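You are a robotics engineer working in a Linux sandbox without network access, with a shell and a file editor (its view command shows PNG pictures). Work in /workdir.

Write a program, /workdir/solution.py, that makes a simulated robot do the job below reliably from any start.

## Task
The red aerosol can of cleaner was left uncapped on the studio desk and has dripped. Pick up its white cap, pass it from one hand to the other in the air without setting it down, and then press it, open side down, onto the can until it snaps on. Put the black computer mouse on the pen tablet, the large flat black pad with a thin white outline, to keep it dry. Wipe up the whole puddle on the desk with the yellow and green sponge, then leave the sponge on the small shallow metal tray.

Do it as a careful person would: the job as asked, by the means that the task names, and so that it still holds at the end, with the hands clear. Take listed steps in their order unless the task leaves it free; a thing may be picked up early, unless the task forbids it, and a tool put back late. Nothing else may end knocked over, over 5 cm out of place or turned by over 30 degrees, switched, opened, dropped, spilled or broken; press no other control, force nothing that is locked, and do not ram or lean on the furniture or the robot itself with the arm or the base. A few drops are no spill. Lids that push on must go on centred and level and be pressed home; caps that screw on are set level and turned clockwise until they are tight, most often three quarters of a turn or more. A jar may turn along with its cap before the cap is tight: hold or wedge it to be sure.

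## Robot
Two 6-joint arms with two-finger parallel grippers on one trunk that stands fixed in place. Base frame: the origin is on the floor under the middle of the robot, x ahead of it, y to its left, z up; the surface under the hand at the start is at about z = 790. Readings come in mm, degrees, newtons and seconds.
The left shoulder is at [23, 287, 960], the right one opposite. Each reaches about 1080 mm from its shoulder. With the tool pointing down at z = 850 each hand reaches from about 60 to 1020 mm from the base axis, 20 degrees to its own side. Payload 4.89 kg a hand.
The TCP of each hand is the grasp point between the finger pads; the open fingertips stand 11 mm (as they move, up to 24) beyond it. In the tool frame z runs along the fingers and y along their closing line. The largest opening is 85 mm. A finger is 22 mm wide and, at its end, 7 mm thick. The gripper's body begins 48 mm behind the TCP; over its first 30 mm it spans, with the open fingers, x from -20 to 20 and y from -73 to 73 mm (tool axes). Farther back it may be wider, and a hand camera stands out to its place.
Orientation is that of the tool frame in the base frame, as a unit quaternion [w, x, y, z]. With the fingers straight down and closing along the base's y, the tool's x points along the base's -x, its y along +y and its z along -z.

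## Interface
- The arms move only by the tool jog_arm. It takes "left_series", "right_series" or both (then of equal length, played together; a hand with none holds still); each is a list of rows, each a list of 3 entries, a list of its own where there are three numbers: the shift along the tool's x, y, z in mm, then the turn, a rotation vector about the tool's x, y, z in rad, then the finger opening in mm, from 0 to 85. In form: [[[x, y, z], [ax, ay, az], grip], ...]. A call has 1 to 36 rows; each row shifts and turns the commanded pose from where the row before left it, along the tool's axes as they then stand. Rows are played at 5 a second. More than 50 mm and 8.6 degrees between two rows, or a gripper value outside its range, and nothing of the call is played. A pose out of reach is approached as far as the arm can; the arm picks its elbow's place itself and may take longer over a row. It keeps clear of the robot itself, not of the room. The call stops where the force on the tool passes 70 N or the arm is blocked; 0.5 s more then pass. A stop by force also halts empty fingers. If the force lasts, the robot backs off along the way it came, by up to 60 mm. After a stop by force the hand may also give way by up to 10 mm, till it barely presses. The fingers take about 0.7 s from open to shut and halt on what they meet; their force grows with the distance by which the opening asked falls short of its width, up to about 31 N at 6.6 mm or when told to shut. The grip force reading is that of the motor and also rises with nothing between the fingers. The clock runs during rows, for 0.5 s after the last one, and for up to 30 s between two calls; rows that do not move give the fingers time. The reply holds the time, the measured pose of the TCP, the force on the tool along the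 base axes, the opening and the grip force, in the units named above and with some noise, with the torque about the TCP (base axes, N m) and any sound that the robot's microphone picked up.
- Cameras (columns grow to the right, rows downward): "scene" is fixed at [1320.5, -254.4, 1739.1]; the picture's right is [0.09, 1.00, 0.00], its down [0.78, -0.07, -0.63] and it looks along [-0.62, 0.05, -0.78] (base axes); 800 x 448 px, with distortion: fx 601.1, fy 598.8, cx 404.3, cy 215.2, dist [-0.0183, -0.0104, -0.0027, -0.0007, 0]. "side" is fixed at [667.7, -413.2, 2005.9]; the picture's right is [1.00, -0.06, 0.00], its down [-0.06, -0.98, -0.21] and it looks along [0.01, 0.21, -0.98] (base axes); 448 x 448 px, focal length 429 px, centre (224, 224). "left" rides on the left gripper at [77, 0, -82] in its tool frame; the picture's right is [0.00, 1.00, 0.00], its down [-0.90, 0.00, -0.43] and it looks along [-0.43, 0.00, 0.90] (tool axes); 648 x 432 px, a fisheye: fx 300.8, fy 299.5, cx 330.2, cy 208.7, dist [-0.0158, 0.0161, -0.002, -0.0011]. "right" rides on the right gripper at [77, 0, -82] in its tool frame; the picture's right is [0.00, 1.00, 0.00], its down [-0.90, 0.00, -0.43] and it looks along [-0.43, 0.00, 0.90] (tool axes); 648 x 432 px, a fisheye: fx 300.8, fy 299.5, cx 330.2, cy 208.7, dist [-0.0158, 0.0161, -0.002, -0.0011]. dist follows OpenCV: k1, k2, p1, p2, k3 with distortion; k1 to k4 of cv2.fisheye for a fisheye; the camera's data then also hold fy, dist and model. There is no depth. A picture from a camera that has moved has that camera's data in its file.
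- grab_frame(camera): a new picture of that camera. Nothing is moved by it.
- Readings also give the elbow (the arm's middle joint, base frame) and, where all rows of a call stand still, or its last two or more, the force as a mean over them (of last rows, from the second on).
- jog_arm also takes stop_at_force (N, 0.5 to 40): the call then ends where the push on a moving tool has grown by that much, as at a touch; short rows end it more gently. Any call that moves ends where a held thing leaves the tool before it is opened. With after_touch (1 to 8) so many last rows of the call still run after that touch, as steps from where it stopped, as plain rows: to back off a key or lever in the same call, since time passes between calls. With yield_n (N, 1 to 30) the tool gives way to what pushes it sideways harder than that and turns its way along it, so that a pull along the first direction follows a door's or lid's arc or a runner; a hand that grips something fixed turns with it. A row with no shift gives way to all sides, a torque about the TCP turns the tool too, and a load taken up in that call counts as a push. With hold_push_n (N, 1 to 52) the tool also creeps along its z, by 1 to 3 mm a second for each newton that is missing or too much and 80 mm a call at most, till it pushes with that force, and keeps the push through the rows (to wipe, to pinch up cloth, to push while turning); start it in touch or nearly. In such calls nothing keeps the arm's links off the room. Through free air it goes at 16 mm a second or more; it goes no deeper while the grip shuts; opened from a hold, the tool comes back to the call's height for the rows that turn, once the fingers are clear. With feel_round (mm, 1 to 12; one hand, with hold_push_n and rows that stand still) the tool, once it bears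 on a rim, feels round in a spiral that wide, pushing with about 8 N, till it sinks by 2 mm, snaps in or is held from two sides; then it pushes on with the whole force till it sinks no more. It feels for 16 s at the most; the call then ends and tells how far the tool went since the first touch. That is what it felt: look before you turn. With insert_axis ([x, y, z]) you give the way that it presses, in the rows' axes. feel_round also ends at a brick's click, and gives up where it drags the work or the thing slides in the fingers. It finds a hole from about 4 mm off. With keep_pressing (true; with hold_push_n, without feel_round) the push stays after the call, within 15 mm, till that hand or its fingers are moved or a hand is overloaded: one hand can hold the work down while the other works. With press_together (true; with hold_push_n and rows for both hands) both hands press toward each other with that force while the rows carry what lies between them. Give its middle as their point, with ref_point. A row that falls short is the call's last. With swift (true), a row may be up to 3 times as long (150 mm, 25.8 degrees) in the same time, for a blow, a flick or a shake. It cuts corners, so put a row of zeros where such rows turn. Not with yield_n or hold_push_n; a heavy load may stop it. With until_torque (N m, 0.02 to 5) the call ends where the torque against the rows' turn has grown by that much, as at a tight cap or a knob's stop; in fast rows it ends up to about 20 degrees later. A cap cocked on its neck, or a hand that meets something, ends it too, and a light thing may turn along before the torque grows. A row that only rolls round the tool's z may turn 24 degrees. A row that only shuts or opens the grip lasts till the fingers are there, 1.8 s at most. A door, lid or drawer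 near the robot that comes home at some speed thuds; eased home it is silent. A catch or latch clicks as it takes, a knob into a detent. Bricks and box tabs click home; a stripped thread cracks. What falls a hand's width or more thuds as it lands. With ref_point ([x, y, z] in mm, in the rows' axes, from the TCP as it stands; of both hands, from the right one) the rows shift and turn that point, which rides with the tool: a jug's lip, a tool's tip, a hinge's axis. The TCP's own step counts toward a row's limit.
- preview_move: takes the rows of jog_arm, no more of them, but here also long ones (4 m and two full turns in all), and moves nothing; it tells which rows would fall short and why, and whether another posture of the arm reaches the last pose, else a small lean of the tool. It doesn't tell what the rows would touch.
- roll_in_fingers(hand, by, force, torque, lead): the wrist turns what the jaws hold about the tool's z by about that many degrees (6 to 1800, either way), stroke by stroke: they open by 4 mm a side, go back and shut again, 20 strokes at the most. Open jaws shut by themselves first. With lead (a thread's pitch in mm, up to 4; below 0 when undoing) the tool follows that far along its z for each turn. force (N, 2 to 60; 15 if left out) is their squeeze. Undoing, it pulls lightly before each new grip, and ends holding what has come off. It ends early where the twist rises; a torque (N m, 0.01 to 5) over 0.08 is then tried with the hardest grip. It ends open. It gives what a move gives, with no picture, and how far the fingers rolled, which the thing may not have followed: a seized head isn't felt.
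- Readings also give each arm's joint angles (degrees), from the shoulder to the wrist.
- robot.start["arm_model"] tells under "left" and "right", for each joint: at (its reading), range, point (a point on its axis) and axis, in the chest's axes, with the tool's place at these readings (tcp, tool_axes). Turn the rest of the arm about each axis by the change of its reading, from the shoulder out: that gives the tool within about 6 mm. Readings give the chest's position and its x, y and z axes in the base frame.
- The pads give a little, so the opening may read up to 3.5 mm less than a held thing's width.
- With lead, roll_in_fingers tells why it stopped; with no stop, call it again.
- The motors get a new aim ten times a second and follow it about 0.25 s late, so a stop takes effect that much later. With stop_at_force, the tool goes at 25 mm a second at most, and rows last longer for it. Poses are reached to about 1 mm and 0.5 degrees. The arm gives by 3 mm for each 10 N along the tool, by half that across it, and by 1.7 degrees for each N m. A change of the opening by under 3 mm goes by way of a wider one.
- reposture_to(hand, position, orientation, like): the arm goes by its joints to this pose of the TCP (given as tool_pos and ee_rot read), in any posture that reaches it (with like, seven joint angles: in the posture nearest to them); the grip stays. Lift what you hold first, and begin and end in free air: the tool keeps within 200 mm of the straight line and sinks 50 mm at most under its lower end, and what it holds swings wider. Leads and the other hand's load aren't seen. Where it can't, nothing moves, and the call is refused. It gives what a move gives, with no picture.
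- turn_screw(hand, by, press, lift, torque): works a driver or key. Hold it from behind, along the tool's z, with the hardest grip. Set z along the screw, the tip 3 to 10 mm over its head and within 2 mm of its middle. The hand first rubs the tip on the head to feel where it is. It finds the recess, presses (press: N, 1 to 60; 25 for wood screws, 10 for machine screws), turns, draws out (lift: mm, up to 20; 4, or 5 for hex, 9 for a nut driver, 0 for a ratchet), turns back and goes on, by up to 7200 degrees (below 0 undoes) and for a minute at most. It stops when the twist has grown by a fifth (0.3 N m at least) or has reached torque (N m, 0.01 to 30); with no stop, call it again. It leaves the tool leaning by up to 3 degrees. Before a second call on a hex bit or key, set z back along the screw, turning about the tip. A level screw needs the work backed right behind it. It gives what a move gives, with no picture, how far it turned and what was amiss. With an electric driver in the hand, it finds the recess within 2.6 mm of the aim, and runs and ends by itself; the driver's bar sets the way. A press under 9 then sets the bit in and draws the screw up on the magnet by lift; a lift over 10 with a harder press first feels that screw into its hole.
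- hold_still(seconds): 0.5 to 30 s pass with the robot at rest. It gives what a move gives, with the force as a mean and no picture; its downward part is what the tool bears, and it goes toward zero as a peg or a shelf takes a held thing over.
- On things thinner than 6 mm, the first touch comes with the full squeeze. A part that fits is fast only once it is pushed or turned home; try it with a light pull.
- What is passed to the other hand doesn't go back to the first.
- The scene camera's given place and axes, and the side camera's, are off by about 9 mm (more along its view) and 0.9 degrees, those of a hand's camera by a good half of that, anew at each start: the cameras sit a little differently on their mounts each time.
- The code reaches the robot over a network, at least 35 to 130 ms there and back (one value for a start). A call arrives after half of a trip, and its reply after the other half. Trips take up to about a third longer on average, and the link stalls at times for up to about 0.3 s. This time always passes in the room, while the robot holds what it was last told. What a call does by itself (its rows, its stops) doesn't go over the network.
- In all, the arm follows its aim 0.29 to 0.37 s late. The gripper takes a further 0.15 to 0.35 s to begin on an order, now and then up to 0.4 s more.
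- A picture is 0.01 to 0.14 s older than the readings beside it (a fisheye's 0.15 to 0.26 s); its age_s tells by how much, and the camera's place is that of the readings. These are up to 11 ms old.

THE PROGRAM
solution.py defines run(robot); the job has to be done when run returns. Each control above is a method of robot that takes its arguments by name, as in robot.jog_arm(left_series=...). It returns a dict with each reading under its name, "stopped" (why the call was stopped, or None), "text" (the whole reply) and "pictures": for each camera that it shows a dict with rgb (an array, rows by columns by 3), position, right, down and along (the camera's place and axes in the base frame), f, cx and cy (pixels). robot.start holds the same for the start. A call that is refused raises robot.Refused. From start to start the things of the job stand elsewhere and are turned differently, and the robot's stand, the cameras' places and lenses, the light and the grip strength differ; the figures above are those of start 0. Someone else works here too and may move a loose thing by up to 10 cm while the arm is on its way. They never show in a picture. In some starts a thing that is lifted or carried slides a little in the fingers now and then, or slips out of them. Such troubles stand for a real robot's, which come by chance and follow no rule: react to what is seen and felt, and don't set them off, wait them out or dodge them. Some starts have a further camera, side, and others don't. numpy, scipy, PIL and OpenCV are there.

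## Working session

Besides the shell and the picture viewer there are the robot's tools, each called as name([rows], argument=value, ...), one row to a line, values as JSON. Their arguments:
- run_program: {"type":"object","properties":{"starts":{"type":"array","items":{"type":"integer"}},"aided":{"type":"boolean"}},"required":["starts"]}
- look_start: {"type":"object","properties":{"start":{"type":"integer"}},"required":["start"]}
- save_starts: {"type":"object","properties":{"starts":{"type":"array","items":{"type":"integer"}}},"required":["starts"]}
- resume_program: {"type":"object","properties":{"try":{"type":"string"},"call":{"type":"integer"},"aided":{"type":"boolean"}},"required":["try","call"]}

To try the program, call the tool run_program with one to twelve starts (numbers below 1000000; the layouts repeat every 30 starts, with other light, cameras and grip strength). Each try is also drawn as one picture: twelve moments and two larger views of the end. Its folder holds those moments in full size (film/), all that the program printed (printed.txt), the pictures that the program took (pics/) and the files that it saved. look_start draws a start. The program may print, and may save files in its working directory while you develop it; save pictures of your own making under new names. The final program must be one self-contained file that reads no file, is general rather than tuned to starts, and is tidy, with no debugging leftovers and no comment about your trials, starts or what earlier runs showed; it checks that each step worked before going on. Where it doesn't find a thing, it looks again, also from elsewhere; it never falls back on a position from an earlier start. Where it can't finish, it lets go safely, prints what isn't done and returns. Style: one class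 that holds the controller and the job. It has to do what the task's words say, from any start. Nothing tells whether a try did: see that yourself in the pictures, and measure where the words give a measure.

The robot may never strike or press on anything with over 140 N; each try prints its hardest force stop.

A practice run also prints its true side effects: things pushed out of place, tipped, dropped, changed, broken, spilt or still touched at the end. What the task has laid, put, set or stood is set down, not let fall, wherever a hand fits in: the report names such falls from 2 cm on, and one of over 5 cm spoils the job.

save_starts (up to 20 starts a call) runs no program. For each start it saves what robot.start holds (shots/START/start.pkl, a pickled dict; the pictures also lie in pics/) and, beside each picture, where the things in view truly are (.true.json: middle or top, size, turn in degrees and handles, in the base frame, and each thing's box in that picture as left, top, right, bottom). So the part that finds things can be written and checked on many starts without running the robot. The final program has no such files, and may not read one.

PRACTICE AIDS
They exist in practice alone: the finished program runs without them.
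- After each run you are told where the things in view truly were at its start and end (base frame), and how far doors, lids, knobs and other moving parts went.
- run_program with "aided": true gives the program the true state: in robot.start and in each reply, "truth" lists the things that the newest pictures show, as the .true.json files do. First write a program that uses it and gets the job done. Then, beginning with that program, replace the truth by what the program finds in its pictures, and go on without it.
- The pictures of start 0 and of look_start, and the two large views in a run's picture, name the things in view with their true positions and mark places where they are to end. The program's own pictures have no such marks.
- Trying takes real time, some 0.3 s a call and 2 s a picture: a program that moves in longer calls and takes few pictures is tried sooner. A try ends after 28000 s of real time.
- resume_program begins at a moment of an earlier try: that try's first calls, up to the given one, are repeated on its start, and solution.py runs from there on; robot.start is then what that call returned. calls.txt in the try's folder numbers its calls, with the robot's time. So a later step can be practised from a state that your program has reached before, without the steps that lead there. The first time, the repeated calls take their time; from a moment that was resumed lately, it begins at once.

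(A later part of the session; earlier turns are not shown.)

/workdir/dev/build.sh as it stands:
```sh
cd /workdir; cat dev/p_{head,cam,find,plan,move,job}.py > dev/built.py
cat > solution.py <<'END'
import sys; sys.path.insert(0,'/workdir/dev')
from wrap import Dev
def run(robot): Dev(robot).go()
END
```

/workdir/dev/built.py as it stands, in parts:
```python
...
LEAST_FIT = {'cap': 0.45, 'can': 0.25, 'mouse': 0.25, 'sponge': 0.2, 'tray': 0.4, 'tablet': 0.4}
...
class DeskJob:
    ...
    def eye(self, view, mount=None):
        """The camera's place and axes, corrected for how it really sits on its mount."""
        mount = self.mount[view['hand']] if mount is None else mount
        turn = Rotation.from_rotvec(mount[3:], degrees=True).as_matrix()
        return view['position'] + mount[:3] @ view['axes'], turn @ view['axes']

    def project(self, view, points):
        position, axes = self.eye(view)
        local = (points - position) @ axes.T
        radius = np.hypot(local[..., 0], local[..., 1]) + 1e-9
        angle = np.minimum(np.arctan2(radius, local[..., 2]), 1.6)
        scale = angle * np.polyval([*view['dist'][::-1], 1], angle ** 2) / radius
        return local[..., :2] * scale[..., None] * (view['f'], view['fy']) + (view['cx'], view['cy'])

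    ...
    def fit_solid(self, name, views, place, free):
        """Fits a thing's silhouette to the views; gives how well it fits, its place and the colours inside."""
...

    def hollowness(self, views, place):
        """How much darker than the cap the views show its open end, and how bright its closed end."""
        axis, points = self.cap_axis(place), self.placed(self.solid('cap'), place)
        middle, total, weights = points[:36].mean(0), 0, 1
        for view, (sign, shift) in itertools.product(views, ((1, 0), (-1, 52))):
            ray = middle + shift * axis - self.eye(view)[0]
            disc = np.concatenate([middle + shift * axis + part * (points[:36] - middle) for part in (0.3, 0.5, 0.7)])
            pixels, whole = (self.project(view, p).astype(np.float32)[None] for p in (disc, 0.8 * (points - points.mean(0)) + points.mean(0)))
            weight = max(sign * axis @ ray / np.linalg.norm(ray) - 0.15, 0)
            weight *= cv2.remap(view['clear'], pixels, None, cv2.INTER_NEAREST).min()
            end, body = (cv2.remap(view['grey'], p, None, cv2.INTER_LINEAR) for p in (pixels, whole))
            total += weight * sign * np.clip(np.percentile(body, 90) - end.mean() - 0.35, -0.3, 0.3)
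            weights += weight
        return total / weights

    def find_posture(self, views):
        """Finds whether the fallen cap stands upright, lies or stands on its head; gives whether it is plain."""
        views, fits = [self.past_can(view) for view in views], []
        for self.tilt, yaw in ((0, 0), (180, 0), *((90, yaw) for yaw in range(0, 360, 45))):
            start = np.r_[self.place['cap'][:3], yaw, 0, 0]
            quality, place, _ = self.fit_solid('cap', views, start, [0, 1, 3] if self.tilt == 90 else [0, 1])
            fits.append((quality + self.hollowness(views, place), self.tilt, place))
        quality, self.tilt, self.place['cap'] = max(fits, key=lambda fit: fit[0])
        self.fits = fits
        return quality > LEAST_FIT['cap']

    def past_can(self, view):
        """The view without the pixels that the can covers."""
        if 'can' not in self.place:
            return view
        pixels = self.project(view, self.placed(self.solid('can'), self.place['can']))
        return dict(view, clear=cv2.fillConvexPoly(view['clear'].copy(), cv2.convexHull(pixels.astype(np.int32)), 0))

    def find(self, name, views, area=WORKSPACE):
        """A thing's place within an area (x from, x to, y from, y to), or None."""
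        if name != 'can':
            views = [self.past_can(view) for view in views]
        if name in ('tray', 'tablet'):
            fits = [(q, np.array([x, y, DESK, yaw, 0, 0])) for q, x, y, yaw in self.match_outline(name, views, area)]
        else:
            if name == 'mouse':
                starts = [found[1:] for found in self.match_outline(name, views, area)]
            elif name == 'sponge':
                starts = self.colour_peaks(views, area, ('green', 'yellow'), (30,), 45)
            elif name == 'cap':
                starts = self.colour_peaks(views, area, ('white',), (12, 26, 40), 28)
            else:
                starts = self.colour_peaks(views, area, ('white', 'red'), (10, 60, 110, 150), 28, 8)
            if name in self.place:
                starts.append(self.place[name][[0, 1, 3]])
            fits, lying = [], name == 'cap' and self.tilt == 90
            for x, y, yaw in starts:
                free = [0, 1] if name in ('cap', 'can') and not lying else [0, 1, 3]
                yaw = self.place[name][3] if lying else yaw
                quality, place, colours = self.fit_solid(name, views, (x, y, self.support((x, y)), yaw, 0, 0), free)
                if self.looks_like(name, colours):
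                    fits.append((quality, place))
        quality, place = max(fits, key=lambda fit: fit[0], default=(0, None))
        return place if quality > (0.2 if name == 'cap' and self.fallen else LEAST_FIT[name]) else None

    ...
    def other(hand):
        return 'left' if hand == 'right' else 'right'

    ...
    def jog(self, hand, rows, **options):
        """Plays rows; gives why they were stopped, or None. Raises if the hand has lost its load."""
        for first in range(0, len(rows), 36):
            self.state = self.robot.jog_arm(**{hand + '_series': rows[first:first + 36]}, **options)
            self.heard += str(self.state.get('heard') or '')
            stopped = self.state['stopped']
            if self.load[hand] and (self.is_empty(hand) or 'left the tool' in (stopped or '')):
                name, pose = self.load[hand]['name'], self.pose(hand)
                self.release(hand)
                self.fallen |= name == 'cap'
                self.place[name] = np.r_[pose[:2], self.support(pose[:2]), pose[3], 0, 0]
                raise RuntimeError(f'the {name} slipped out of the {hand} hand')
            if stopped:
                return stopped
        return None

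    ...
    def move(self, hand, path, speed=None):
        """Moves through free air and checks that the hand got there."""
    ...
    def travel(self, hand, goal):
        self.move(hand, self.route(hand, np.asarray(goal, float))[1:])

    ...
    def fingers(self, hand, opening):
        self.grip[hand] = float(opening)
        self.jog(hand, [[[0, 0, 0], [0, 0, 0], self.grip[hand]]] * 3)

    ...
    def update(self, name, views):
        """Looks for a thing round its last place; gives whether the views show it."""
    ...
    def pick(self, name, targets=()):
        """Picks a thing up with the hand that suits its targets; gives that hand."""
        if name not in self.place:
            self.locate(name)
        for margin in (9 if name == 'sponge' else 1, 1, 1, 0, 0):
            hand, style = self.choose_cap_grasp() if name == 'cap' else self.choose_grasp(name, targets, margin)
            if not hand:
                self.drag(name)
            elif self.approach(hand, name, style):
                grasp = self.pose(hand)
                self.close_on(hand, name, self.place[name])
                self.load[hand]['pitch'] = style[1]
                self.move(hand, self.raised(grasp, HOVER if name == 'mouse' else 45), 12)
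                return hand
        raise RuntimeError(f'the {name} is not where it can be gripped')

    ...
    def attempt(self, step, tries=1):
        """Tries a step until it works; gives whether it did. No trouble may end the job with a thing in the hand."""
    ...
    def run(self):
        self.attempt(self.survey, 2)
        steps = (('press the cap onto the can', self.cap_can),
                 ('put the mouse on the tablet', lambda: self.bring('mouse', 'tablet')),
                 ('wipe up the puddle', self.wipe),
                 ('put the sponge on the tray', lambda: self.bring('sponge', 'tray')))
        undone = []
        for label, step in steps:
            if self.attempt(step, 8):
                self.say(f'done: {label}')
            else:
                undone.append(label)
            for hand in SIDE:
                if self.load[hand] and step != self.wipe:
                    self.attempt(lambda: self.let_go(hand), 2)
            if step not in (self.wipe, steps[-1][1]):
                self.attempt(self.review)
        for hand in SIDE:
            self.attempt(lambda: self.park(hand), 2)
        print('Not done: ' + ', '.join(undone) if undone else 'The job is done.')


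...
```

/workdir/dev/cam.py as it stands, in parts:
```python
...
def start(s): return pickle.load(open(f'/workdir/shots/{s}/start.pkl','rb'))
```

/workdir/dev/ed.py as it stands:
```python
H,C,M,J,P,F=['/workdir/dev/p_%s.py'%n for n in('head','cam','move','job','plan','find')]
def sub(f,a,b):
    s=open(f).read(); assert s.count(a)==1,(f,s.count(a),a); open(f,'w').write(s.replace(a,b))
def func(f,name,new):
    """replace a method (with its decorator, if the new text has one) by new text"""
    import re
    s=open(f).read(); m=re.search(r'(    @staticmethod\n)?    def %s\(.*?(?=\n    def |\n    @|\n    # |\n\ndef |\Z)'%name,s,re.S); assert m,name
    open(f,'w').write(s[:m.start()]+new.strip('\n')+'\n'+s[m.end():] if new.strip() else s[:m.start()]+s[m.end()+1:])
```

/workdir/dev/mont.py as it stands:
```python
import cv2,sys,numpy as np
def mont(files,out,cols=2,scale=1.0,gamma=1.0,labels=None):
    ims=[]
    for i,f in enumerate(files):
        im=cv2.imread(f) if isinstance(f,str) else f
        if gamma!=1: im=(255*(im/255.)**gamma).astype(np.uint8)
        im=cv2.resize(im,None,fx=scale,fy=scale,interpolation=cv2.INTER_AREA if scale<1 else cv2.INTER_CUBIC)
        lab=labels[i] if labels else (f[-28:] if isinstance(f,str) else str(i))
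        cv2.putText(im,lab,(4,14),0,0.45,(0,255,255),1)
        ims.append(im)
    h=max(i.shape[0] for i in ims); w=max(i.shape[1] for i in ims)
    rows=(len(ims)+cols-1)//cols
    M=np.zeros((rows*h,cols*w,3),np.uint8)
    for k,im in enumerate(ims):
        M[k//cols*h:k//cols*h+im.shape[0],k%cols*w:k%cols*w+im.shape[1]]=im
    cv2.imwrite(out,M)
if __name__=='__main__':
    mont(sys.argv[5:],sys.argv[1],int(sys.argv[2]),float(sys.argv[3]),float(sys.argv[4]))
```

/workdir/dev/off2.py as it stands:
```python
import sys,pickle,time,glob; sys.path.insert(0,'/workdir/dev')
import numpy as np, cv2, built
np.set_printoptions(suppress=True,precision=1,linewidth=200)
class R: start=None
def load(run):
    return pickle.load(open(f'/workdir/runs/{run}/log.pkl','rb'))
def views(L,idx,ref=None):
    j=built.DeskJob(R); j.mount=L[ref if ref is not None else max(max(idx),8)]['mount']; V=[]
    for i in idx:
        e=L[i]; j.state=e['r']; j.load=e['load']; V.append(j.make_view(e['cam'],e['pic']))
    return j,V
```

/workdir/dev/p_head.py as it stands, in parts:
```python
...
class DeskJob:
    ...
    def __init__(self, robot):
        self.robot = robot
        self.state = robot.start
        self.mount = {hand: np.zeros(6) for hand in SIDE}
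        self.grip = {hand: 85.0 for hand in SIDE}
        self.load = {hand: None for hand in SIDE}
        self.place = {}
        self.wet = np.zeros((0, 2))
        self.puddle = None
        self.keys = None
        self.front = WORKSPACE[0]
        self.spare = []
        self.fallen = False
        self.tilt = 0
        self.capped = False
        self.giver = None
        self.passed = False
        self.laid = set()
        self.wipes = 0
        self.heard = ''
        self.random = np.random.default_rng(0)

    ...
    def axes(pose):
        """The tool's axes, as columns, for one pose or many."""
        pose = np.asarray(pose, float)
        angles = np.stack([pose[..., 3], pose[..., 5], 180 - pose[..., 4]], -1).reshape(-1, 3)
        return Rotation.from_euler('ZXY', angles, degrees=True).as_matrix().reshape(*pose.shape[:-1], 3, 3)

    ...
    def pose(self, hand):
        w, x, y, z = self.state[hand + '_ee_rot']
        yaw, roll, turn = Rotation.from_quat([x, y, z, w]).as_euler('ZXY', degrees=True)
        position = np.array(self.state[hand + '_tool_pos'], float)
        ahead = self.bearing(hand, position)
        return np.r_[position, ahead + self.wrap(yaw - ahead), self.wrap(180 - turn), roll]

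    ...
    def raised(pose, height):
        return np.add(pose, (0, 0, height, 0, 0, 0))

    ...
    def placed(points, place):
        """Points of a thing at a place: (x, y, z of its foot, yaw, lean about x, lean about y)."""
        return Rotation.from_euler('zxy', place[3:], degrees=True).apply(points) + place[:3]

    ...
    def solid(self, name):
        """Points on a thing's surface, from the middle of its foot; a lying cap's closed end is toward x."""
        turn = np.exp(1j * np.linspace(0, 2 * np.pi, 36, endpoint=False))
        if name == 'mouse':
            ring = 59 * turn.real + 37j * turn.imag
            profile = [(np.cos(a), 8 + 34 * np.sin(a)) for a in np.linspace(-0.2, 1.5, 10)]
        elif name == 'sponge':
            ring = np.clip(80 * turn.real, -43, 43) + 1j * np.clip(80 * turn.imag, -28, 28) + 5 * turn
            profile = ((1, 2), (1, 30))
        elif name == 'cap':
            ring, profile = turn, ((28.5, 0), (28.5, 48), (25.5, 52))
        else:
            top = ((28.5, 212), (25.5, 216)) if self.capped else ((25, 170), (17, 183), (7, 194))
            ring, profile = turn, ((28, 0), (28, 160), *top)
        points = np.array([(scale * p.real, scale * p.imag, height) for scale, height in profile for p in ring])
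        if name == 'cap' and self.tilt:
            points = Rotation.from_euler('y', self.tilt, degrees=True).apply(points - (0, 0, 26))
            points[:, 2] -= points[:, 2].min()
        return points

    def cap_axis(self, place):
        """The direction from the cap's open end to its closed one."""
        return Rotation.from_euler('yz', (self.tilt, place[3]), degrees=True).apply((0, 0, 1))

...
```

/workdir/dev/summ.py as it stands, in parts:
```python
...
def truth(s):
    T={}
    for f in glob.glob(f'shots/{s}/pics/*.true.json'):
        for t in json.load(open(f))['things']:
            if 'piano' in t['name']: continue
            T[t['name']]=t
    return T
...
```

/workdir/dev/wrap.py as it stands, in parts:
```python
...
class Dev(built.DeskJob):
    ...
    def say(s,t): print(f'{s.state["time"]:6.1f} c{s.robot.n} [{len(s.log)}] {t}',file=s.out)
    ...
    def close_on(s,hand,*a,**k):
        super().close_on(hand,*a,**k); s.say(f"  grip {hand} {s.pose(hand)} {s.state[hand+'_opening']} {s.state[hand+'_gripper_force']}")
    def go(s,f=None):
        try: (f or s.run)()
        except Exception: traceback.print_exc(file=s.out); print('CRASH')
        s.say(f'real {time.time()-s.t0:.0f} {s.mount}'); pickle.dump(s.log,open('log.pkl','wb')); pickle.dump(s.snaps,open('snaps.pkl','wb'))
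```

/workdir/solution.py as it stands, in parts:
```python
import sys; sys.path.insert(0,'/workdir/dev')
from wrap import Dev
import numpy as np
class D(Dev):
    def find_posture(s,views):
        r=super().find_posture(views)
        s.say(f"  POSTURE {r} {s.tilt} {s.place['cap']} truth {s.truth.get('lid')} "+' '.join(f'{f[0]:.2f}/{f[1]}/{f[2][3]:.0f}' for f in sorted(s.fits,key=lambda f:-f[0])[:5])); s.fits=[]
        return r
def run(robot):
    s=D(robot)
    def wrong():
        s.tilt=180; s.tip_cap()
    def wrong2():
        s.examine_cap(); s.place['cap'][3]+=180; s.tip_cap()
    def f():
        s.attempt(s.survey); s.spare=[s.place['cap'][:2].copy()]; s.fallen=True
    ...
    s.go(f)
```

```bash
cd /workdir; for s in 100 103 106; do echo == $s; grep -v "find \|is at" runs/027_start$s/out.txt | sed "s/'size': \[57.0, 57.0, 52.0\], //; s/{'name': 'lid', //; s/, 'foot_top_z.*}//" | cut -c1-230 | head -32; done
```

```text
== 100
  92.6 c27 [13]   POSTURE True 0 [530.1 -80.2 790.    0.    0.    0. ] truth 'centre': [530.0, -80.0, 816.0], 'yaw': -90.0, 'tilt': 0 1.01/0/0 0.52/180/0 0.44/90/4 0.43/90/303 0.37/90/77
  92.6 c27 [13] the cap stands upright
 131.6 c43 [19]   POSTURE True 0 [530.2 -80.3 790.    0.    0.    0. ] truth 'centre': [530.0, -80.0, 816.0], 'yaw': -90.0, 'tilt': 0 1.02/0/0 0.53/180/0 0.48/90/318 0.45/90/4 0.38/90/77
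 131.6 c43 [19] the cap stands upright
 147.9 c49 [21]   grip left [530.  -79.4 830.3 -61.8  20.2  -0.1] 56.7 20.8
 177.9 c57 [23]   grip right [ 554.8  -53.  1048.1   36.2   82.8    0.1] 56.3 20.6
 183.1 c60 [23] the cap is passed from the left hand to the right
 199.1 c69 [26]   right [611.7 -76.9 975.4  32.   81.3  -0.2] F[0.8, -0.8, 1.8] stopped in row 13 (right hand): the force on the tool change snap
 200.7 c70 [26]   right [611.7 -76.5 975.6  31.8  80.9  -0.3] F[0.4, -0.3, 1.9] stopped in row 6 (right hand): the force on the tool changed 
 200.7 c70 [26] the cap has snapped on
 205.0 c73 [27] real 442 {'left': array([ 6.7, -2.2, -8.5,  0.2, -0.2,  0.3]), 'right': array([-1.8, -3.9, -2.3, -0.1,  0.2, -0.1])}
== 103
  67.5 c19 [10]   grip left [581.1 -76.5 820.8 -95.2  45.1  -0.1] 56.8 40.0
  90.5 c23 [10]   left [583.5 -47.6 822.7  40.5 -44.9  -0.1] F[0.1, 0.2, 0.8] stopped in row 21 (left hand): the force on the tool changed 
  92.2 c24 [10] the cap is set down at [584. -48.]
  95.2 c26 [11] the cap is now at [587. -64.]
 122.6 c36 [15]   POSTURE True 90 [589.3 -61.7 790.   39.5   0.    0. ] truth 'centre': [589.0, -62.0, 818.0], 'yaw': 130.0, 'tilt': 90 1.08/90/39 1.08/90/40 1.08/90/39 0.72/90/220 0.72/90/219
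 122.6 c36 [15] the cap lies on its side
 146.5 c43 [17]   grip left [ 584.   -65.5  821.  -139.7  -44.7    0. ] 55.9 39.9
 168.8 c47 [17]   left [579.7 -77.  822.7 -40.1  45.   -0.1] F[0.5, -0.8, -0.4] stopped in row 22 (left hand): the force on the tool changed 
 170.6 c48 [17] the cap is set down at [580. -77.]
 200.4 c60 [22]   POSTURE True 180 [582.9 -79.2 790.    0.    0.    0. ] truth 'centre': [582.0, -79.0, 816.0], 'yaw': -75.0, 'tilt': 180 0.90/180/0 0.42/90/64 0.42/90/87 0.40/0/0 0.40/90/307
 200.4 c60 [22] the cap stands open side up
 243.3 c76 [27]   POSTURE True 180 [582.9 -79.2 790.    0.    0.    0. ] truth 'centre': [582.0, -79.0, 816.0], 'yaw': -75.0, 'tilt': 180 0.89/180/0 0.41/90/307 0.41/90/87 0.38/0/0 0.35/90/50
 243.3 c76 [27] the cap stands open side up
 284.6 c90 [32]   POSTURE True 180 [583.  -79.2 790.    0.    0.    0. ] truth 'centre': [582.0, -79.0, 816.0], 'yaw': -75.0, 'tilt': 180 0.88/180/0 0.42/90/326 0.42/90/88 0.39/0/0 0.36/90/-1
 284.6 c90 [32] the cap stands open side up
 324.8 c104 [37]   POSTURE True 180 [582.8 -79.  790.    0.    0.    0. ] truth 'centre': [582.0, -79.0, 816.0], 'yaw': -75.0, 'tilt': 180 0.91/180/0 0.43/90/64 0.42/90/87 0.40/0/0 0.40/90/307
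 324.8 c104 [37] the cap stands open side up
 365.0 c118 [42]   POSTURE True 180 [583.4 -78.7 790.    0.    0.    0. ] truth 'centre': [582.0, -79.0, 816.0], 'yaw': -75.0, 'tilt': 180 0.89/180/0 0.43/90/87 0.40/0/0 0.39/90/307 0.36/90/-2
 365.0 c118 [42] the cap stands open side up
 407.0 c134 [47]   POSTURE True 180 [582.8 -79.1 790.    0.    0.    0. ] truth 'centre': [582.0, -79.0, 816.0], 'yaw': -75.0, 'tilt': 180 0.89/180/0 0.43/90/88 0.40/90/307 0.40/0/0 0.36/90/-1
 407.0 c134 [47] the cap stands open side up
 418.8 c137 [48] the cap does not stand open side down
 446.3 c147 [52]   POSTURE True 180 [582.8 -79.1 790.    0.    0.    0. ] truth 'centre': [582.0, -79.0, 816.0], 'yaw': -75.0, 'tilt': 180 0.90/180/0 0.42/90/87 0.41/0/0 0.40/90/307 0.36/90/186
 446.3 c147 [52] the cap stands open side up
 485.7 c160 [57]   POSTURE True 180 [583.  -79.1 790.    0.    0.    0. ] truth 'centre': [582.0, -79.0, 816.0], 'yaw': -75.0, 'tilt': 180 0.90/180/0 0.41/90/307 0.41/90/87 0.39/0/0 0.36/90/52
 485.7 c160 [57] the cap stands open side up
 528.3 c176 [63]   POSTURE True 180 [583.  -79.1 790.    0.    0.    0. ] truth 'centre': [582.0, -79.0, 816.0], 'yaw': -75.0, 'tilt': 180 0.90/180/0 0.44/90/64 0.42/90/88 0.39/0/0 0.36/90/-1
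 528.3 c176 [63] the cap stands open side up
 568.9 c190 [68]   POSTURE True 180 [583.  -79.2 790.    0.    0.    0. ] truth 'centre': [582.0, -79.0, 816.0], 'yaw': -75.0, 'tilt': 180 0.90/180/0 0.42/0/0 0.42/90/88 0.40/90/307 0.36/90/186
 568.9 c190 [68] the cap stands open side up
 609.8 c205 [73]   POSTURE True 180 [583.  -79.2 790.    0.    0.    0. ] truth 'centre': [582.0, -79.0, 816.0], 'yaw': -75.0, 'tilt': 180 0.90/180/0 0.43/90/88 0.40/90/307 0.40/0/0 0.35/90/52
 609.8 c205 [73] the cap stands open side up
== 106
  71.3 c19 [10]   grip right [ 636.1 -120.5  823.6 -103.3   45.2    0.1] 56.1 40.0
  84.4 c22 [10]   right [ 632.6 -160.   829.4  -40.1  -45.    -0. ] F[-0.2, 0.0, 0.8] stopped in row 18 (right hand): the force on the tool change 
  86.3 c23 [10] the cap is set down at [ 633. -160.]
 105.8 c35 [15]   POSTURE True 90 [ 624.6 -155.5  790.   319.4    0.     0. ] truth 'centre': [626.0, -157.0, 819.0], 'yaw': 50.0, 'tilt': 90 0.84/90/319 0.83/90/319 0.62/90/138 0.62/90/138 0.61/90/138
 105.8 c35 [15] the cap lies on its side
 126.4 c41 [17]   grip right [ 620.5 -154.5  820.1  140.1  -45.1   -0.2] 55.7 39.2
 142.4 c45 [17]   right [ 626.1 -131.5  821.8   39.9   45.    -0.3] F[-0.3, -0.9, 1.2] stopped in row 22 (right hand): the force on the tool change 
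 144.3 c46 [17] the cap is set down at [ 626. -132.]
 164.9 c57 [22]   POSTURE True 180 [ 627.  -129.3  790.     0.     0.     0. ] truth 'centre': [627.0, -131.0, 816.0], 'yaw': 28.0, 'tilt': 180 0.91/180/0 0.67/0/0 0.33/90/234 0.30/90/177 0.30/90/316
 164.9 c57 [22] the cap stands open side up
 188.7 c64 [24]   grip right [ 625.3 -127.2  821.7  -23.1   45.1    0.1] 56.6 39.8
 200.9 c67 [24]   right [ 632.2 -162.   821.9  -39.6  -44.9   -0. ] F[-0.4, 0.1, 1.4] stopped in row 22 (right hand): the force on the tool change 
 202.6 c68 [24] the cap is set down at [ 632. -162.]
 219.6 c78 [29]   POSTURE True 90 [ 621.3 -168.3  790.   320.8    0.     0. ] truth 'centre': [620.0, -168.0, 819.0], 'yaw': 50.0, 'tilt': 90 0.90/90/321 0.90/90/-39 0.76/90/140 0.76/90/140 0.30/90/277
 219.6 c78 [29] the cap lies on its side
 243.8 c85 [31]   grip right [ 624.2 -171.2  821.6  -39.5  -44.9   -0.2] 55.9 39.8
 255.2 c88 [31]   right [ 628.1 -127.2  821.4  -40.2   44.9   -0.1] F[-0.3, 0.1, 1.0] stopped in row 22 (right hand): the force on the tool change 
 256.9 c89 [31] the cap is set down at [ 628. -127.]
 276.6 c99 [36]   POSTURE True 180 [ 630.6 -128.4  790.     0.     0.     0. ] truth 'centre': [631.0, -129.0, 816.0], 'yaw': 37.0, 'tilt': 180 0.86/180/0 0.73/0/0 0.37/90/213 0.28/90/302 0.28/90/98
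 276.6 c99 [36] the cap stands open side up
 300.8 c106 [38]   grip right [ 627.6 -126.6  822.   -22.4   45.1    0.1] 56.4 39.3
 313.1 c109 [38]   right [ 633.5 -161.9  822.7  -39.9  -45.     0.2] F[-0.1, 0.3, 0.3] stopped in row 22 (right hand): the force on the tool change 
 314.9 c110 [38] the cap is set down at [ 634. -162.]
 332.3 c120 [43]   POSTURE True 90 [ 636.3 -151.4  790.   319.9    0.     0. ] truth 'centre': [635.0, -151.0, 819.0], 'yaw': 50.0, 'tilt': 90 0.86/90/320 0.73/90/139 0.73/90/139 0.35/90/3 0.34/90/50
 332.3 c120 [43] the cap lies on its side
 359.7 c127 [45]   grip right [ 638.1 -152.7  821.4  -40.   -44.9    0. ] 57.0 39.6
 373.8 c130 [45]   right [ 630.5 -125.7  819.6  -99.9   45.2    0.1] F[0.9, 1.0, -0.2] stopped in row 23 (right hand): the force on the tool change 
 375.7 c131 [45] the cap is set down at [ 630. -126.]
 400.0 c141 [50]   POSTURE True 180 [ 629.5 -126.5  790.     0.     0.     0. ] truth 'centre': [630.0, -128.0, 816.0], 'yaw': -56.0, 'tilt': 180 0.86/180/0 0.73/0/0 0.37/90/213 0.29/90/97 0.29/90/36
 400.0 c141 [50] the cap stands open side up
 424.1 c148 [52]   grip right [ 626.2 -125.5  820.1  -20.7   45.    -0. ] 55.8 39.4
 436.3 c151 [52]   right [ 632.5 -161.7  823.1  -40.   -45.     0.3] F[0.0, 0.9, 0.6] stopped in row 22 (right hand): the force on the tool change 
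```

```bash
cd /workdir; sed -n '/c60 /,/c67 /p' runs/027_start103/out.txt | cut -c1-150 | head; sed -n '13,22p' runs/027_start100/out.txt | cut -c1-150; cat > dev/t_crop.py <<'E'
from off2 import *
from mont import mont
ims=[];tags=[]
for a in sys.argv[2:]:
    run,idx=a.split(':'); L=load(run)
    for i in map(int,idx.split(',')):
        j,V=views(L,[i],i); c=np.array(L[i]['truth']['lid']['centre'])
        u,v=j.project(V[0],c).astype(int); im=cv2.copyMakeBorder(V[0]['rgb'][...,::-1],80,80,80,80,0)
        ims.append(im[v+20:v+140,u+20:u+140].copy()); tags.append(f'{run[-3:]}:{i}')
mont(ims,'/workdir/dev/m1.png',int(sys.argv[1]),1.7,1.0,tags)
E
cd dev; python3 t_crop.py 6 027_start103:12,13,14,19,20,21 027_start106:12,13,14,19,20,21,26,27,28,33,34,35 027_start100:10,11,12
```

```text
 200.4 c60 [22]   find cap [584.7 -82.3 790.   12.6   0.    0. ] 
 200.4 c60 [22]   POSTURE True 180 [582.9 -79.2 790.    0.    0.    0. ] truth {'name': 'lid', 'centre': [582.0, -79.0, 816.0], 'size': [57.0, 57.0, 5
 200.4 c60 [22] the cap stands open side up
 210.5 c62 [23]   find cap [582.8 -81.8 790.  -85.4   0.    0. ] 
 224.3 c68 [24]   find cap [583.8 -78.5 790.   15.7   0.    0. ] 
 243.3 c76 [27]   find cap [586.  -82.2 790.   86.7   0.    0. ] 
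 243.3 c76 [27]   POSTURE True 180 [582.9 -79.2 790.    0.    0.    0. ] truth {'name': 'lid', 'centre': [582.0, -79.0, 816.0], 'size': [57.0, 57.0, 5
 243.3 c76 [27] the cap stands open side up
 253.9 c78 [28]   find cap [582.5 -81.7 790.  -87.8   0.    0. ] 
 266.7 c83 [29]   find cap [583.8 -78.3 790.  -87.8   0.    0. ] 
  66.9 c17 [9]   find cap [525.9 -79.3 790.  -29.7   0.    0. ] 
  72.1 c20 [10]   find cap [527.6 -79.4 790.  -29.7   0.    0. ] 
  92.6 c27 [13]   find cap [530.2 -80.3 790.   72.7   0.    0. ] 
  92.6 c27 [13]   POSTURE True 0 [530.1 -80.2 790.    0.    0.    0. ] truth {'name': 'lid', 'centre': [530.0, -80.0, 816.0], 'size': [57.0, 57.0, 52.
  92.6 c27 [13] the cap stands upright
  99.3 c29 [14]   find cap [530.2 -80.1 790.  180.    0.    0. ] 
 101.6 c31 [15]   find cap [530.5 -79.9 790.  -41.6   0.    0. ] 
 113.4 c36 [16]   find cap [530.2 -78.7 790.   27.1   0.    0. ] 
 131.6 c43 [19]   find cap [530.2 -80.3 790.   27.1   0.    0. ] 
 131.6 c43 [19]   POSTURE True 0 [530.2 -80.3 790.    0.    0.    0. ] truth {'name': 'lid', 'centre': [530.0, -80.0, 816.0], 'size': [57.0, 57.0, 52.
```

View /workdir/dev/m1.png

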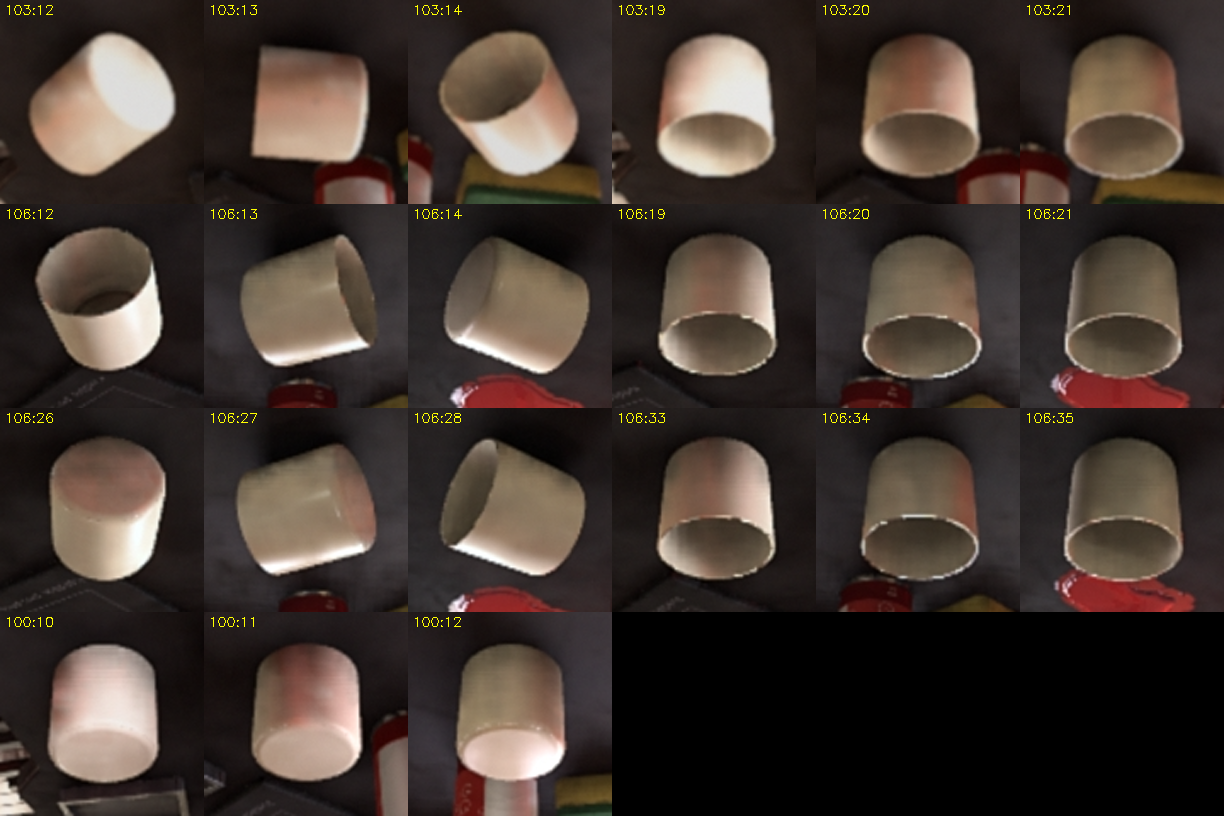

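```bash
cd /workdir; cat > dev/e1.py <<'E'
from ed import *
sub(F,"""            fits, lying = [], name == 'cap' and self.tilt == 90
            for x, y, yaw in starts:
                free = [0, 1] if name in ('cap', 'can') and not lying else [0, 1, 3]
                yaw = self.place[name][3] if lying else yaw
""","""            fits, lying = [], name == 'cap' and self.tilt == 90
            for x, y, yaw in starts:
                free = [0, 1, 3]
                if lying:
                    yaw = self.place[name][3]
                elif name in ('cap', 'can'):
                    yaw, free = 0, [0, 1]
""")
func(F,'hollowness','''
    def hollowness(self, views, place):
        """How well the cap's ends suit the views: the shade varies in the open end and is even on the closed one."""
        axis, rim = self.cap_axis(place), self.placed(self.solid('cap')[:36], place)
        disc = np.concatenate([rim.mean(0) + part * (rim - rim.mean(0)) for part in (0.3, 0.55, 0.75)])
        total, weights = 0, 0.5
        for view, (sign, end) in itertools.product(views, ((1, disc), (-1, disc + 52 * axis))):
            ray = end.mean(0) - self.eye(view)[0]
            pixels = self.project(view, end).astype(np.float32)[None]
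            grey, clear = (cv2.remap(view[layer], pixels, None, cv2.INTER_LINEAR) for layer in ('grey', 'clear'))
            weight = max(sign * axis @ ray / np.linalg.norm(ray) - 0.25, 0) * clear.min()
            if weight and getattr(self,'dbg',0): print('   ',sign,round(weight,2),grey.std().round(3))
            total += weight * sign * np.clip(np.log(grey.std() / 0.08 + 1e-3), -1, 1)
            weights += weight
        return 0.5 * total / weights
''')
E
python3 dev/e1.py; bash dev/build.sh; cat > dev/t_post.py <<'E'
from off2 import *
import re
for run in sys.argv[1:]:
    L=load(run); last=None
    for l in open(f'/workdir/runs/{run}/out.txt'):
        if 'POSTURE' not in l: continue
        k=int(re.search(r'\[(\d+)\]',l).group(1)); t=L[k-1]['truth']['lid']
        if (t['centre'],t['tilt'])==last: continue
        last=(t['centre'],t['tilt'])
        j,V=views(L,[k-3,k-2,k-1],k-1); j.place=dict(L[k-1]['place']); j.fallen=True; j.update('cap',V)
        ok=j.find_posture(V); f=j.fits
        print(run,k,'truth',t['centre'],t['tilt'],t['yaw'],'->',ok,j.tilt,j.place['cap'][[0,1,3]],' '.join(dict.fromkeys(f'{x[0]:.1f}/{x[1]}/{round(x[2][3]%360/10)*10}' for x in sorted(f,key=lambda f:-f[0])[:6])))
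        j.dbg=1; j.hollowness(V,j.place['cap'])
        if k>45: break
E
cd dev; python3 t_post.py 027_start100 027_start103 027_start106
```

```text
027_start100 13 truth [530.0, -80.0, 816.0] 0 -90.0 -> True 0 [530.1 -80.3   0. ] 1.1/0/0 0.6/90/300 0.6/90/260 0.5/90/0 0.5/180/0 0.3/90/230
    -1 0.29 0.048
    -1 0.29 0.058
    -1 0.29 0.102
027_start103 15 truth [589.0, -62.0, 818.0] 90 130.0 -> True 90 [589.3 -61.7  39.3] 1.1/90/40 0.6/90/220
    -1 0.28 0.052
    1 0.42 0.192
027_start103 22 truth [582.0, -79.0, 816.0] 180 -75.0 -> True 180 [582.9 -79.2   0. ] 1.1/180/0 0.6/90/310 0.6/90/270 0.6/90/360 0.3/90/220 0.3/90/50
    1 0.31 0.279
    1 0.32 0.227
    1 0.32 0.171
027_start103 85 truth [577.0, -48.0, 819.0] 90 -50.0 -> True 90 [578.1 -48.5 218.9] 0.9/90/220 0.8/90/40
    1 0.28 0.13
    -1 0.42 0.119
027_start106 15 truth [626.0, -157.0, 819.0] 90 50.0 -> True 90 [ 624.6 -155.5  319.4] 0.9/90/320 0.6/180/0 0.5/90/50 0.5/90/140
    1 0.49 0.306
    1 0.01 0.123
    -1 0.11 0.165
027_start106 22 truth [627.0, -131.0, 816.0] 180 28.0 -> True 180 [ 627.  -129.4    0. ] 1.2/180/0 0.6/90/40 0.5/90/350 0.4/90/320 0.4/0/0 0.4/90/100
    1 0.29 0.269
    1 0.29 0.175
    1 0.29 0.199
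027_start106 29 truth [620.0, -168.0, 819.0] 90 50.0 -> True 90 [ 621.3 -168.3  320.7] 0.9/90/320 0.7/90/140 0.6/180/0 0.5/90/50
    1 0.51 0.145
    1 0.03 0.125
    -1 0.08 0.136
027_start106 36 truth [631.0, -129.0, 816.0] 180 37.0 -> True 180 [ 630.6 -128.4    0. ] 1.1/180/0 0.6/90/40 0.5/90/10 0.5/0/0 0.4/90/310 0.3/90/100
    1 0.29 0.302
    1 0.3 0.179
    1 0.29 0.193
027_start106 43 truth [635.0, -151.0, 819.0] 90 50.0 -> True 90 [ 636.4 -151.4  320.3] 0.9/90/320 0.7/90/140 0.6/180/0 0.6/90/50 0.5/90/0
    1 0.49 0.127
    1 0.03 0.133
    -1 0.1 0.121
027_start106 50 truth [630.0, -128.0, 816.0] 180 -56.0 -> True 180 [ 629.4 -126.5    0. ] 1.1/180/0 0.6/90/40 0.5/90/0 0.5/0/0 0.4/90/300 0.3/90/100
    1 0.29 0.29
    1 0.29 0.172
    1 0.29 0.199
```

```bash
cd /workdir/dev; cat > t_post2.py <<'E'
from off2 import *
from scipy.spatial.transform import Rotation
cases=[('027_start100',13,0,0),('027_start103',15,90,40),('027_start103',22,180,0),('027_start103',85,90,220),('027_start106',15,90,320),('027_start106',22,180,0),('027_start106',29,90,140),('027_start106',43,90,140)]
profs={'A':((28.5,0),(28.5,48),(25.5,52)),'B':((28.5,0),(27.3,48.5),(26.3,51),(24,52)),'C':((28.5,0),(28,48),(27,50.8),(24.5,52)),'D':((28.7,0),(26.8,49),(24,52))}
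for run,k,tilt,yaw in cases:
    L=load(run); j,V=views(L,[k-3,k-2,k-1],k-1); c=L[k-1]['truth']['lid']['centre']; j.place=dict(L[k-1]['place']); V=[j.past_can(v) for v in V]; out=[]
    for n,pr in profs.items():
        def solid(name):
            turn=np.exp(1j*np.linspace(0,2*np.pi,36,endpoint=False))
            p=np.array([(s*q.real,s*q.imag,h) for s,h in pr for q in turn])
            p=Rotation.from_euler('y',j.tilt,degrees=True).apply(p-(0,0,26)); p[:,2]-=p[:,2].min(); return p
        j.solid=solid; q=[]
        for j.tilt,y in ((tilt,yaw),(180-tilt,yaw+180)):
            q.append(j.fit_solid('cap',V,(c[0],c[1],790,y,0,0),[0,1,2,3] if tilt==90 else [0,1,2])[0])
        out.append(f'{n} {q[0]:.2f}/{q[1]:.2f}')
    print(run,k,tilt,' | '.join(out))
E
python3 t_post2.py
```

```text
027_start100 13 0 A 0.94/0.93 | B 0.94/0.89 | C 0.95/0.92 | D 0.91/0.83
027_start103 15 90 A 0.95/0.88 | B 0.92/0.82 | C 0.95/0.88 | D 0.88/0.72
027_start103 22 180 A 0.94/0.93 | B 0.91/0.86 | C 0.94/0.91 | D 0.85/0.81
027_start103 85 90 A 0.94/0.84 | B 0.91/0.78 | C 0.94/0.83 | D 0.87/0.72
027_start106 15 90 A 0.91/0.85 | B 0.92/0.81 | C 0.92/0.85 | D 0.90/0.74
027_start106 22 180 A 0.90/0.85 | B 0.91/0.81 | C 0.91/0.85 | D 0.87/0.77
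027_start106 29 90 A 0.92/0.88 | B 0.92/0.87 | C 0.93/0.89 | D 0.89/0.82
027_start106 43 90 A 0.91/0.87 | B 0.92/0.86 | C 0.92/0.88 | D 0.88/0.80
```

```bash
cd /workdir; cat > dev/e1.py <<'E'
from ed import *
sub(H,"ring, profile = turn, ((28.5, 0), (28.5, 48), (25.5, 52))","ring, profile = turn, ((28.5, 0), (27.3, 48.5), (26.3, 51), (24, 52))")
sub(F,"""            if weight and getattr(self,'dbg',0): print('   ',sign,round(weight,2),grey.std().round(3))
""","")
sub(F,"grey.std() / 0.08","grey.std() / 0.135")
sub(F,"        return 0.5 * total / weights\n","        return total / weights\n")
func(F,'find_posture','''
    def find_posture(self, views):
        """Finds whether the fallen cap stands upright, lies or stands open side up; gives whether that is plain."""
        views, fits = [self.past_can(view) for view in views], []
        for tilt, yaw in ((0, 0), (180, 0), *((90, yaw) for yaw in range(0, 360, 45))):
            self.tilt, start = tilt, np.r_[self.place['cap'][:3], yaw, 0, 0]
            quality, place, _ = self.fit_solid('cap', views, start, [0, 1, 3] if tilt == 90 else [0, 1])
            quality += 0.25 * self.hollowness(views, place) + 0.1 * self.cap_axis(place)[:2] @ self.laid_toward
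            fits.append((quality, tilt, place))
        quality, self.tilt, self.place['cap'] = max(fits, key=lambda fit: fit[0])
        self.fits = fits
        return quality > LEAST_FIT['cap']
''')
sub(H,"        self.tilt = 0\n","        self.tilt = 0\n        self.laid_toward = np.zeros(2)\n")
sub(M,"""                self.fallen |= name == 'cap'
""","""                if name == 'cap':
                    self.fallen, self.laid_toward = True, np.zeros(2)
""")
sub(J,"""            grasp = self.pose(hand)
            self.close_on(hand, 'cap', self.place['cap'])
            self.move(hand, self.raised(grasp, 45), 12)
            self.travel(hand, self.raised(end, 40))
            self.tilt = 0
""","""            grasp, axis = self.pose(hand), self.cap_axis(self.place['cap'])
            self.close_on(hand, 'cap', self.place['cap'])
            self.move(hand, self.raised(grasp, 45), 12)
            self.travel(hand, self.raised(end, 40))
            self.tilt, self.laid_toward = 0, (self.axes(end) @ self.axes(grasp).T @ axis)[:2]
""")
sub(J,"if self.attempt(step, 8):","if self.attempt(step, 12):")
E
python3 dev/e1.py; bash dev/build.sh; sed -i '/j.dbg=1/d' dev/t_post.py; (cd dev; python3 t_post.py 027_start100 027_start103 027_start106); cat > solution.py <<'E'
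import sys; sys.path.insert(0,'/workdir/dev')
from wrap import Dev
import numpy as np
class D(Dev):
    drops=1
    def find_posture(s,views):
        r=super().find_posture(views)
        t=s.truth.get('lid',{})
        s.say(f"  POSTURE {r} {s.tilt} {s.place['cap'][[0,1,3]]} truth {t.get('centre')} {t.get('tilt')} {t.get('yaw')} "+' '.join(dict.fromkeys(f'{x[0]:.2f}/{x[1]}/{round(x[2][3]%360/10)*10}' for x in sorted(s.fits,key=lambda f:-f[0])[:5]))); s.fits=[]
        return r
    def drop(s,hand):
        s.drops-=1
        if s.rng.random()<0.7: s.move(hand,s.pose(hand)+(0,0,0,0,-s.rng.uniform(5,25),0))
        s.grip[hand]=70.; s.robot.jog_arm(**{hand+'_series':[[[0,0,0],[0,0,0],70]]*4}); s.fingers(hand,0)
    def cap_in_hand(s,hand,views):
        if s.drops and not s.post: s.drop(hand)
        return super().cap_in_hand(hand,views)
    def watch_can(s,hand,yaw):
        super().watch_can(hand,yaw)
        if s.drops and s.post: s.drop(s.other(hand))
def run(robot):
    s=D(robot); s.rng=np.random.default_rng(int(abs(robot.start['left_tool_pos'][0])*10))
    s.post=s.rng.random()<0.5; s.say(f'post {s.post}')
    def f():
        s.attempt(s.survey); s.attempt(s.cap_can,5)
    s.go(f)
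E
```

```text
027_start100 13 truth [530.0, -80.0, 816.0] 0 -90.0 -> True 0 [530.1 -80.3   0. ] 1.1/0/0 0.4/90/260 0.4/90/320 0.4/180/0 0.3/90/0 0.3/90/220
027_start103 15 truth [589.0, -62.0, 818.0] 90 130.0 -> True 90 [589.4 -61.5  39.8] 1.0/90/40 0.7/90/220
027_start103 22 truth [582.0, -79.0, 816.0] 180 -75.0 -> True 180 [582.7 -79.1   0. ] 0.9/180/0 0.5/90/270 0.4/90/360 0.4/90/320 0.4/90/220 0.3/0/0
027_start103 85 truth [577.0, -48.0, 819.0] 90 -50.0 -> True 90 [578.  -48.5 218.9] 0.9/90/220 0.7/90/40
027_start106 15 truth [626.0, -157.0, 819.0] 90 50.0 -> True 90 [ 624.8 -155.7  319.3] 0.9/90/320 0.6/90/140 0.5/180/0 0.4/90/50
027_start106 22 truth [627.0, -131.0, 816.0] 180 28.0 -> True 180 [ 626.9 -129.4    0. ] 0.9/180/0 0.6/0/0 0.4/90/40 0.3/90/310 0.3/90/350 0.3/90/100
027_start106 29 truth [620.0, -168.0, 819.0] 90 50.0 -> True 90 [ 619.5 -167.   139.9] 0.8/90/140 0.8/90/320 0.4/180/0 0.4/90/60
027_start106 36 truth [631.0, -129.0, 816.0] 180 37.0 -> True 180 [ 630.5 -128.5    0. ] 0.9/180/0 0.6/0/0 0.4/90/40 0.4/90/10 0.3/90/300 0.3/90/280
027_start106 43 truth [635.0, -151.0, 819.0] 90 50.0 -> True 90 [ 634.4 -150.1  139.8] 0.8/90/140 0.8/90/320 0.5/180/0 0.4/90/50
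027_start106 50 truth [630.0, -128.0, 816.0] 180 -56.0 -> True 180 [ 629.3 -126.6    0. ] 0.9/180/0 0.6/0/0 0.4/90/40 0.4/90/360 0.3/90/210 0.3/90/310
```

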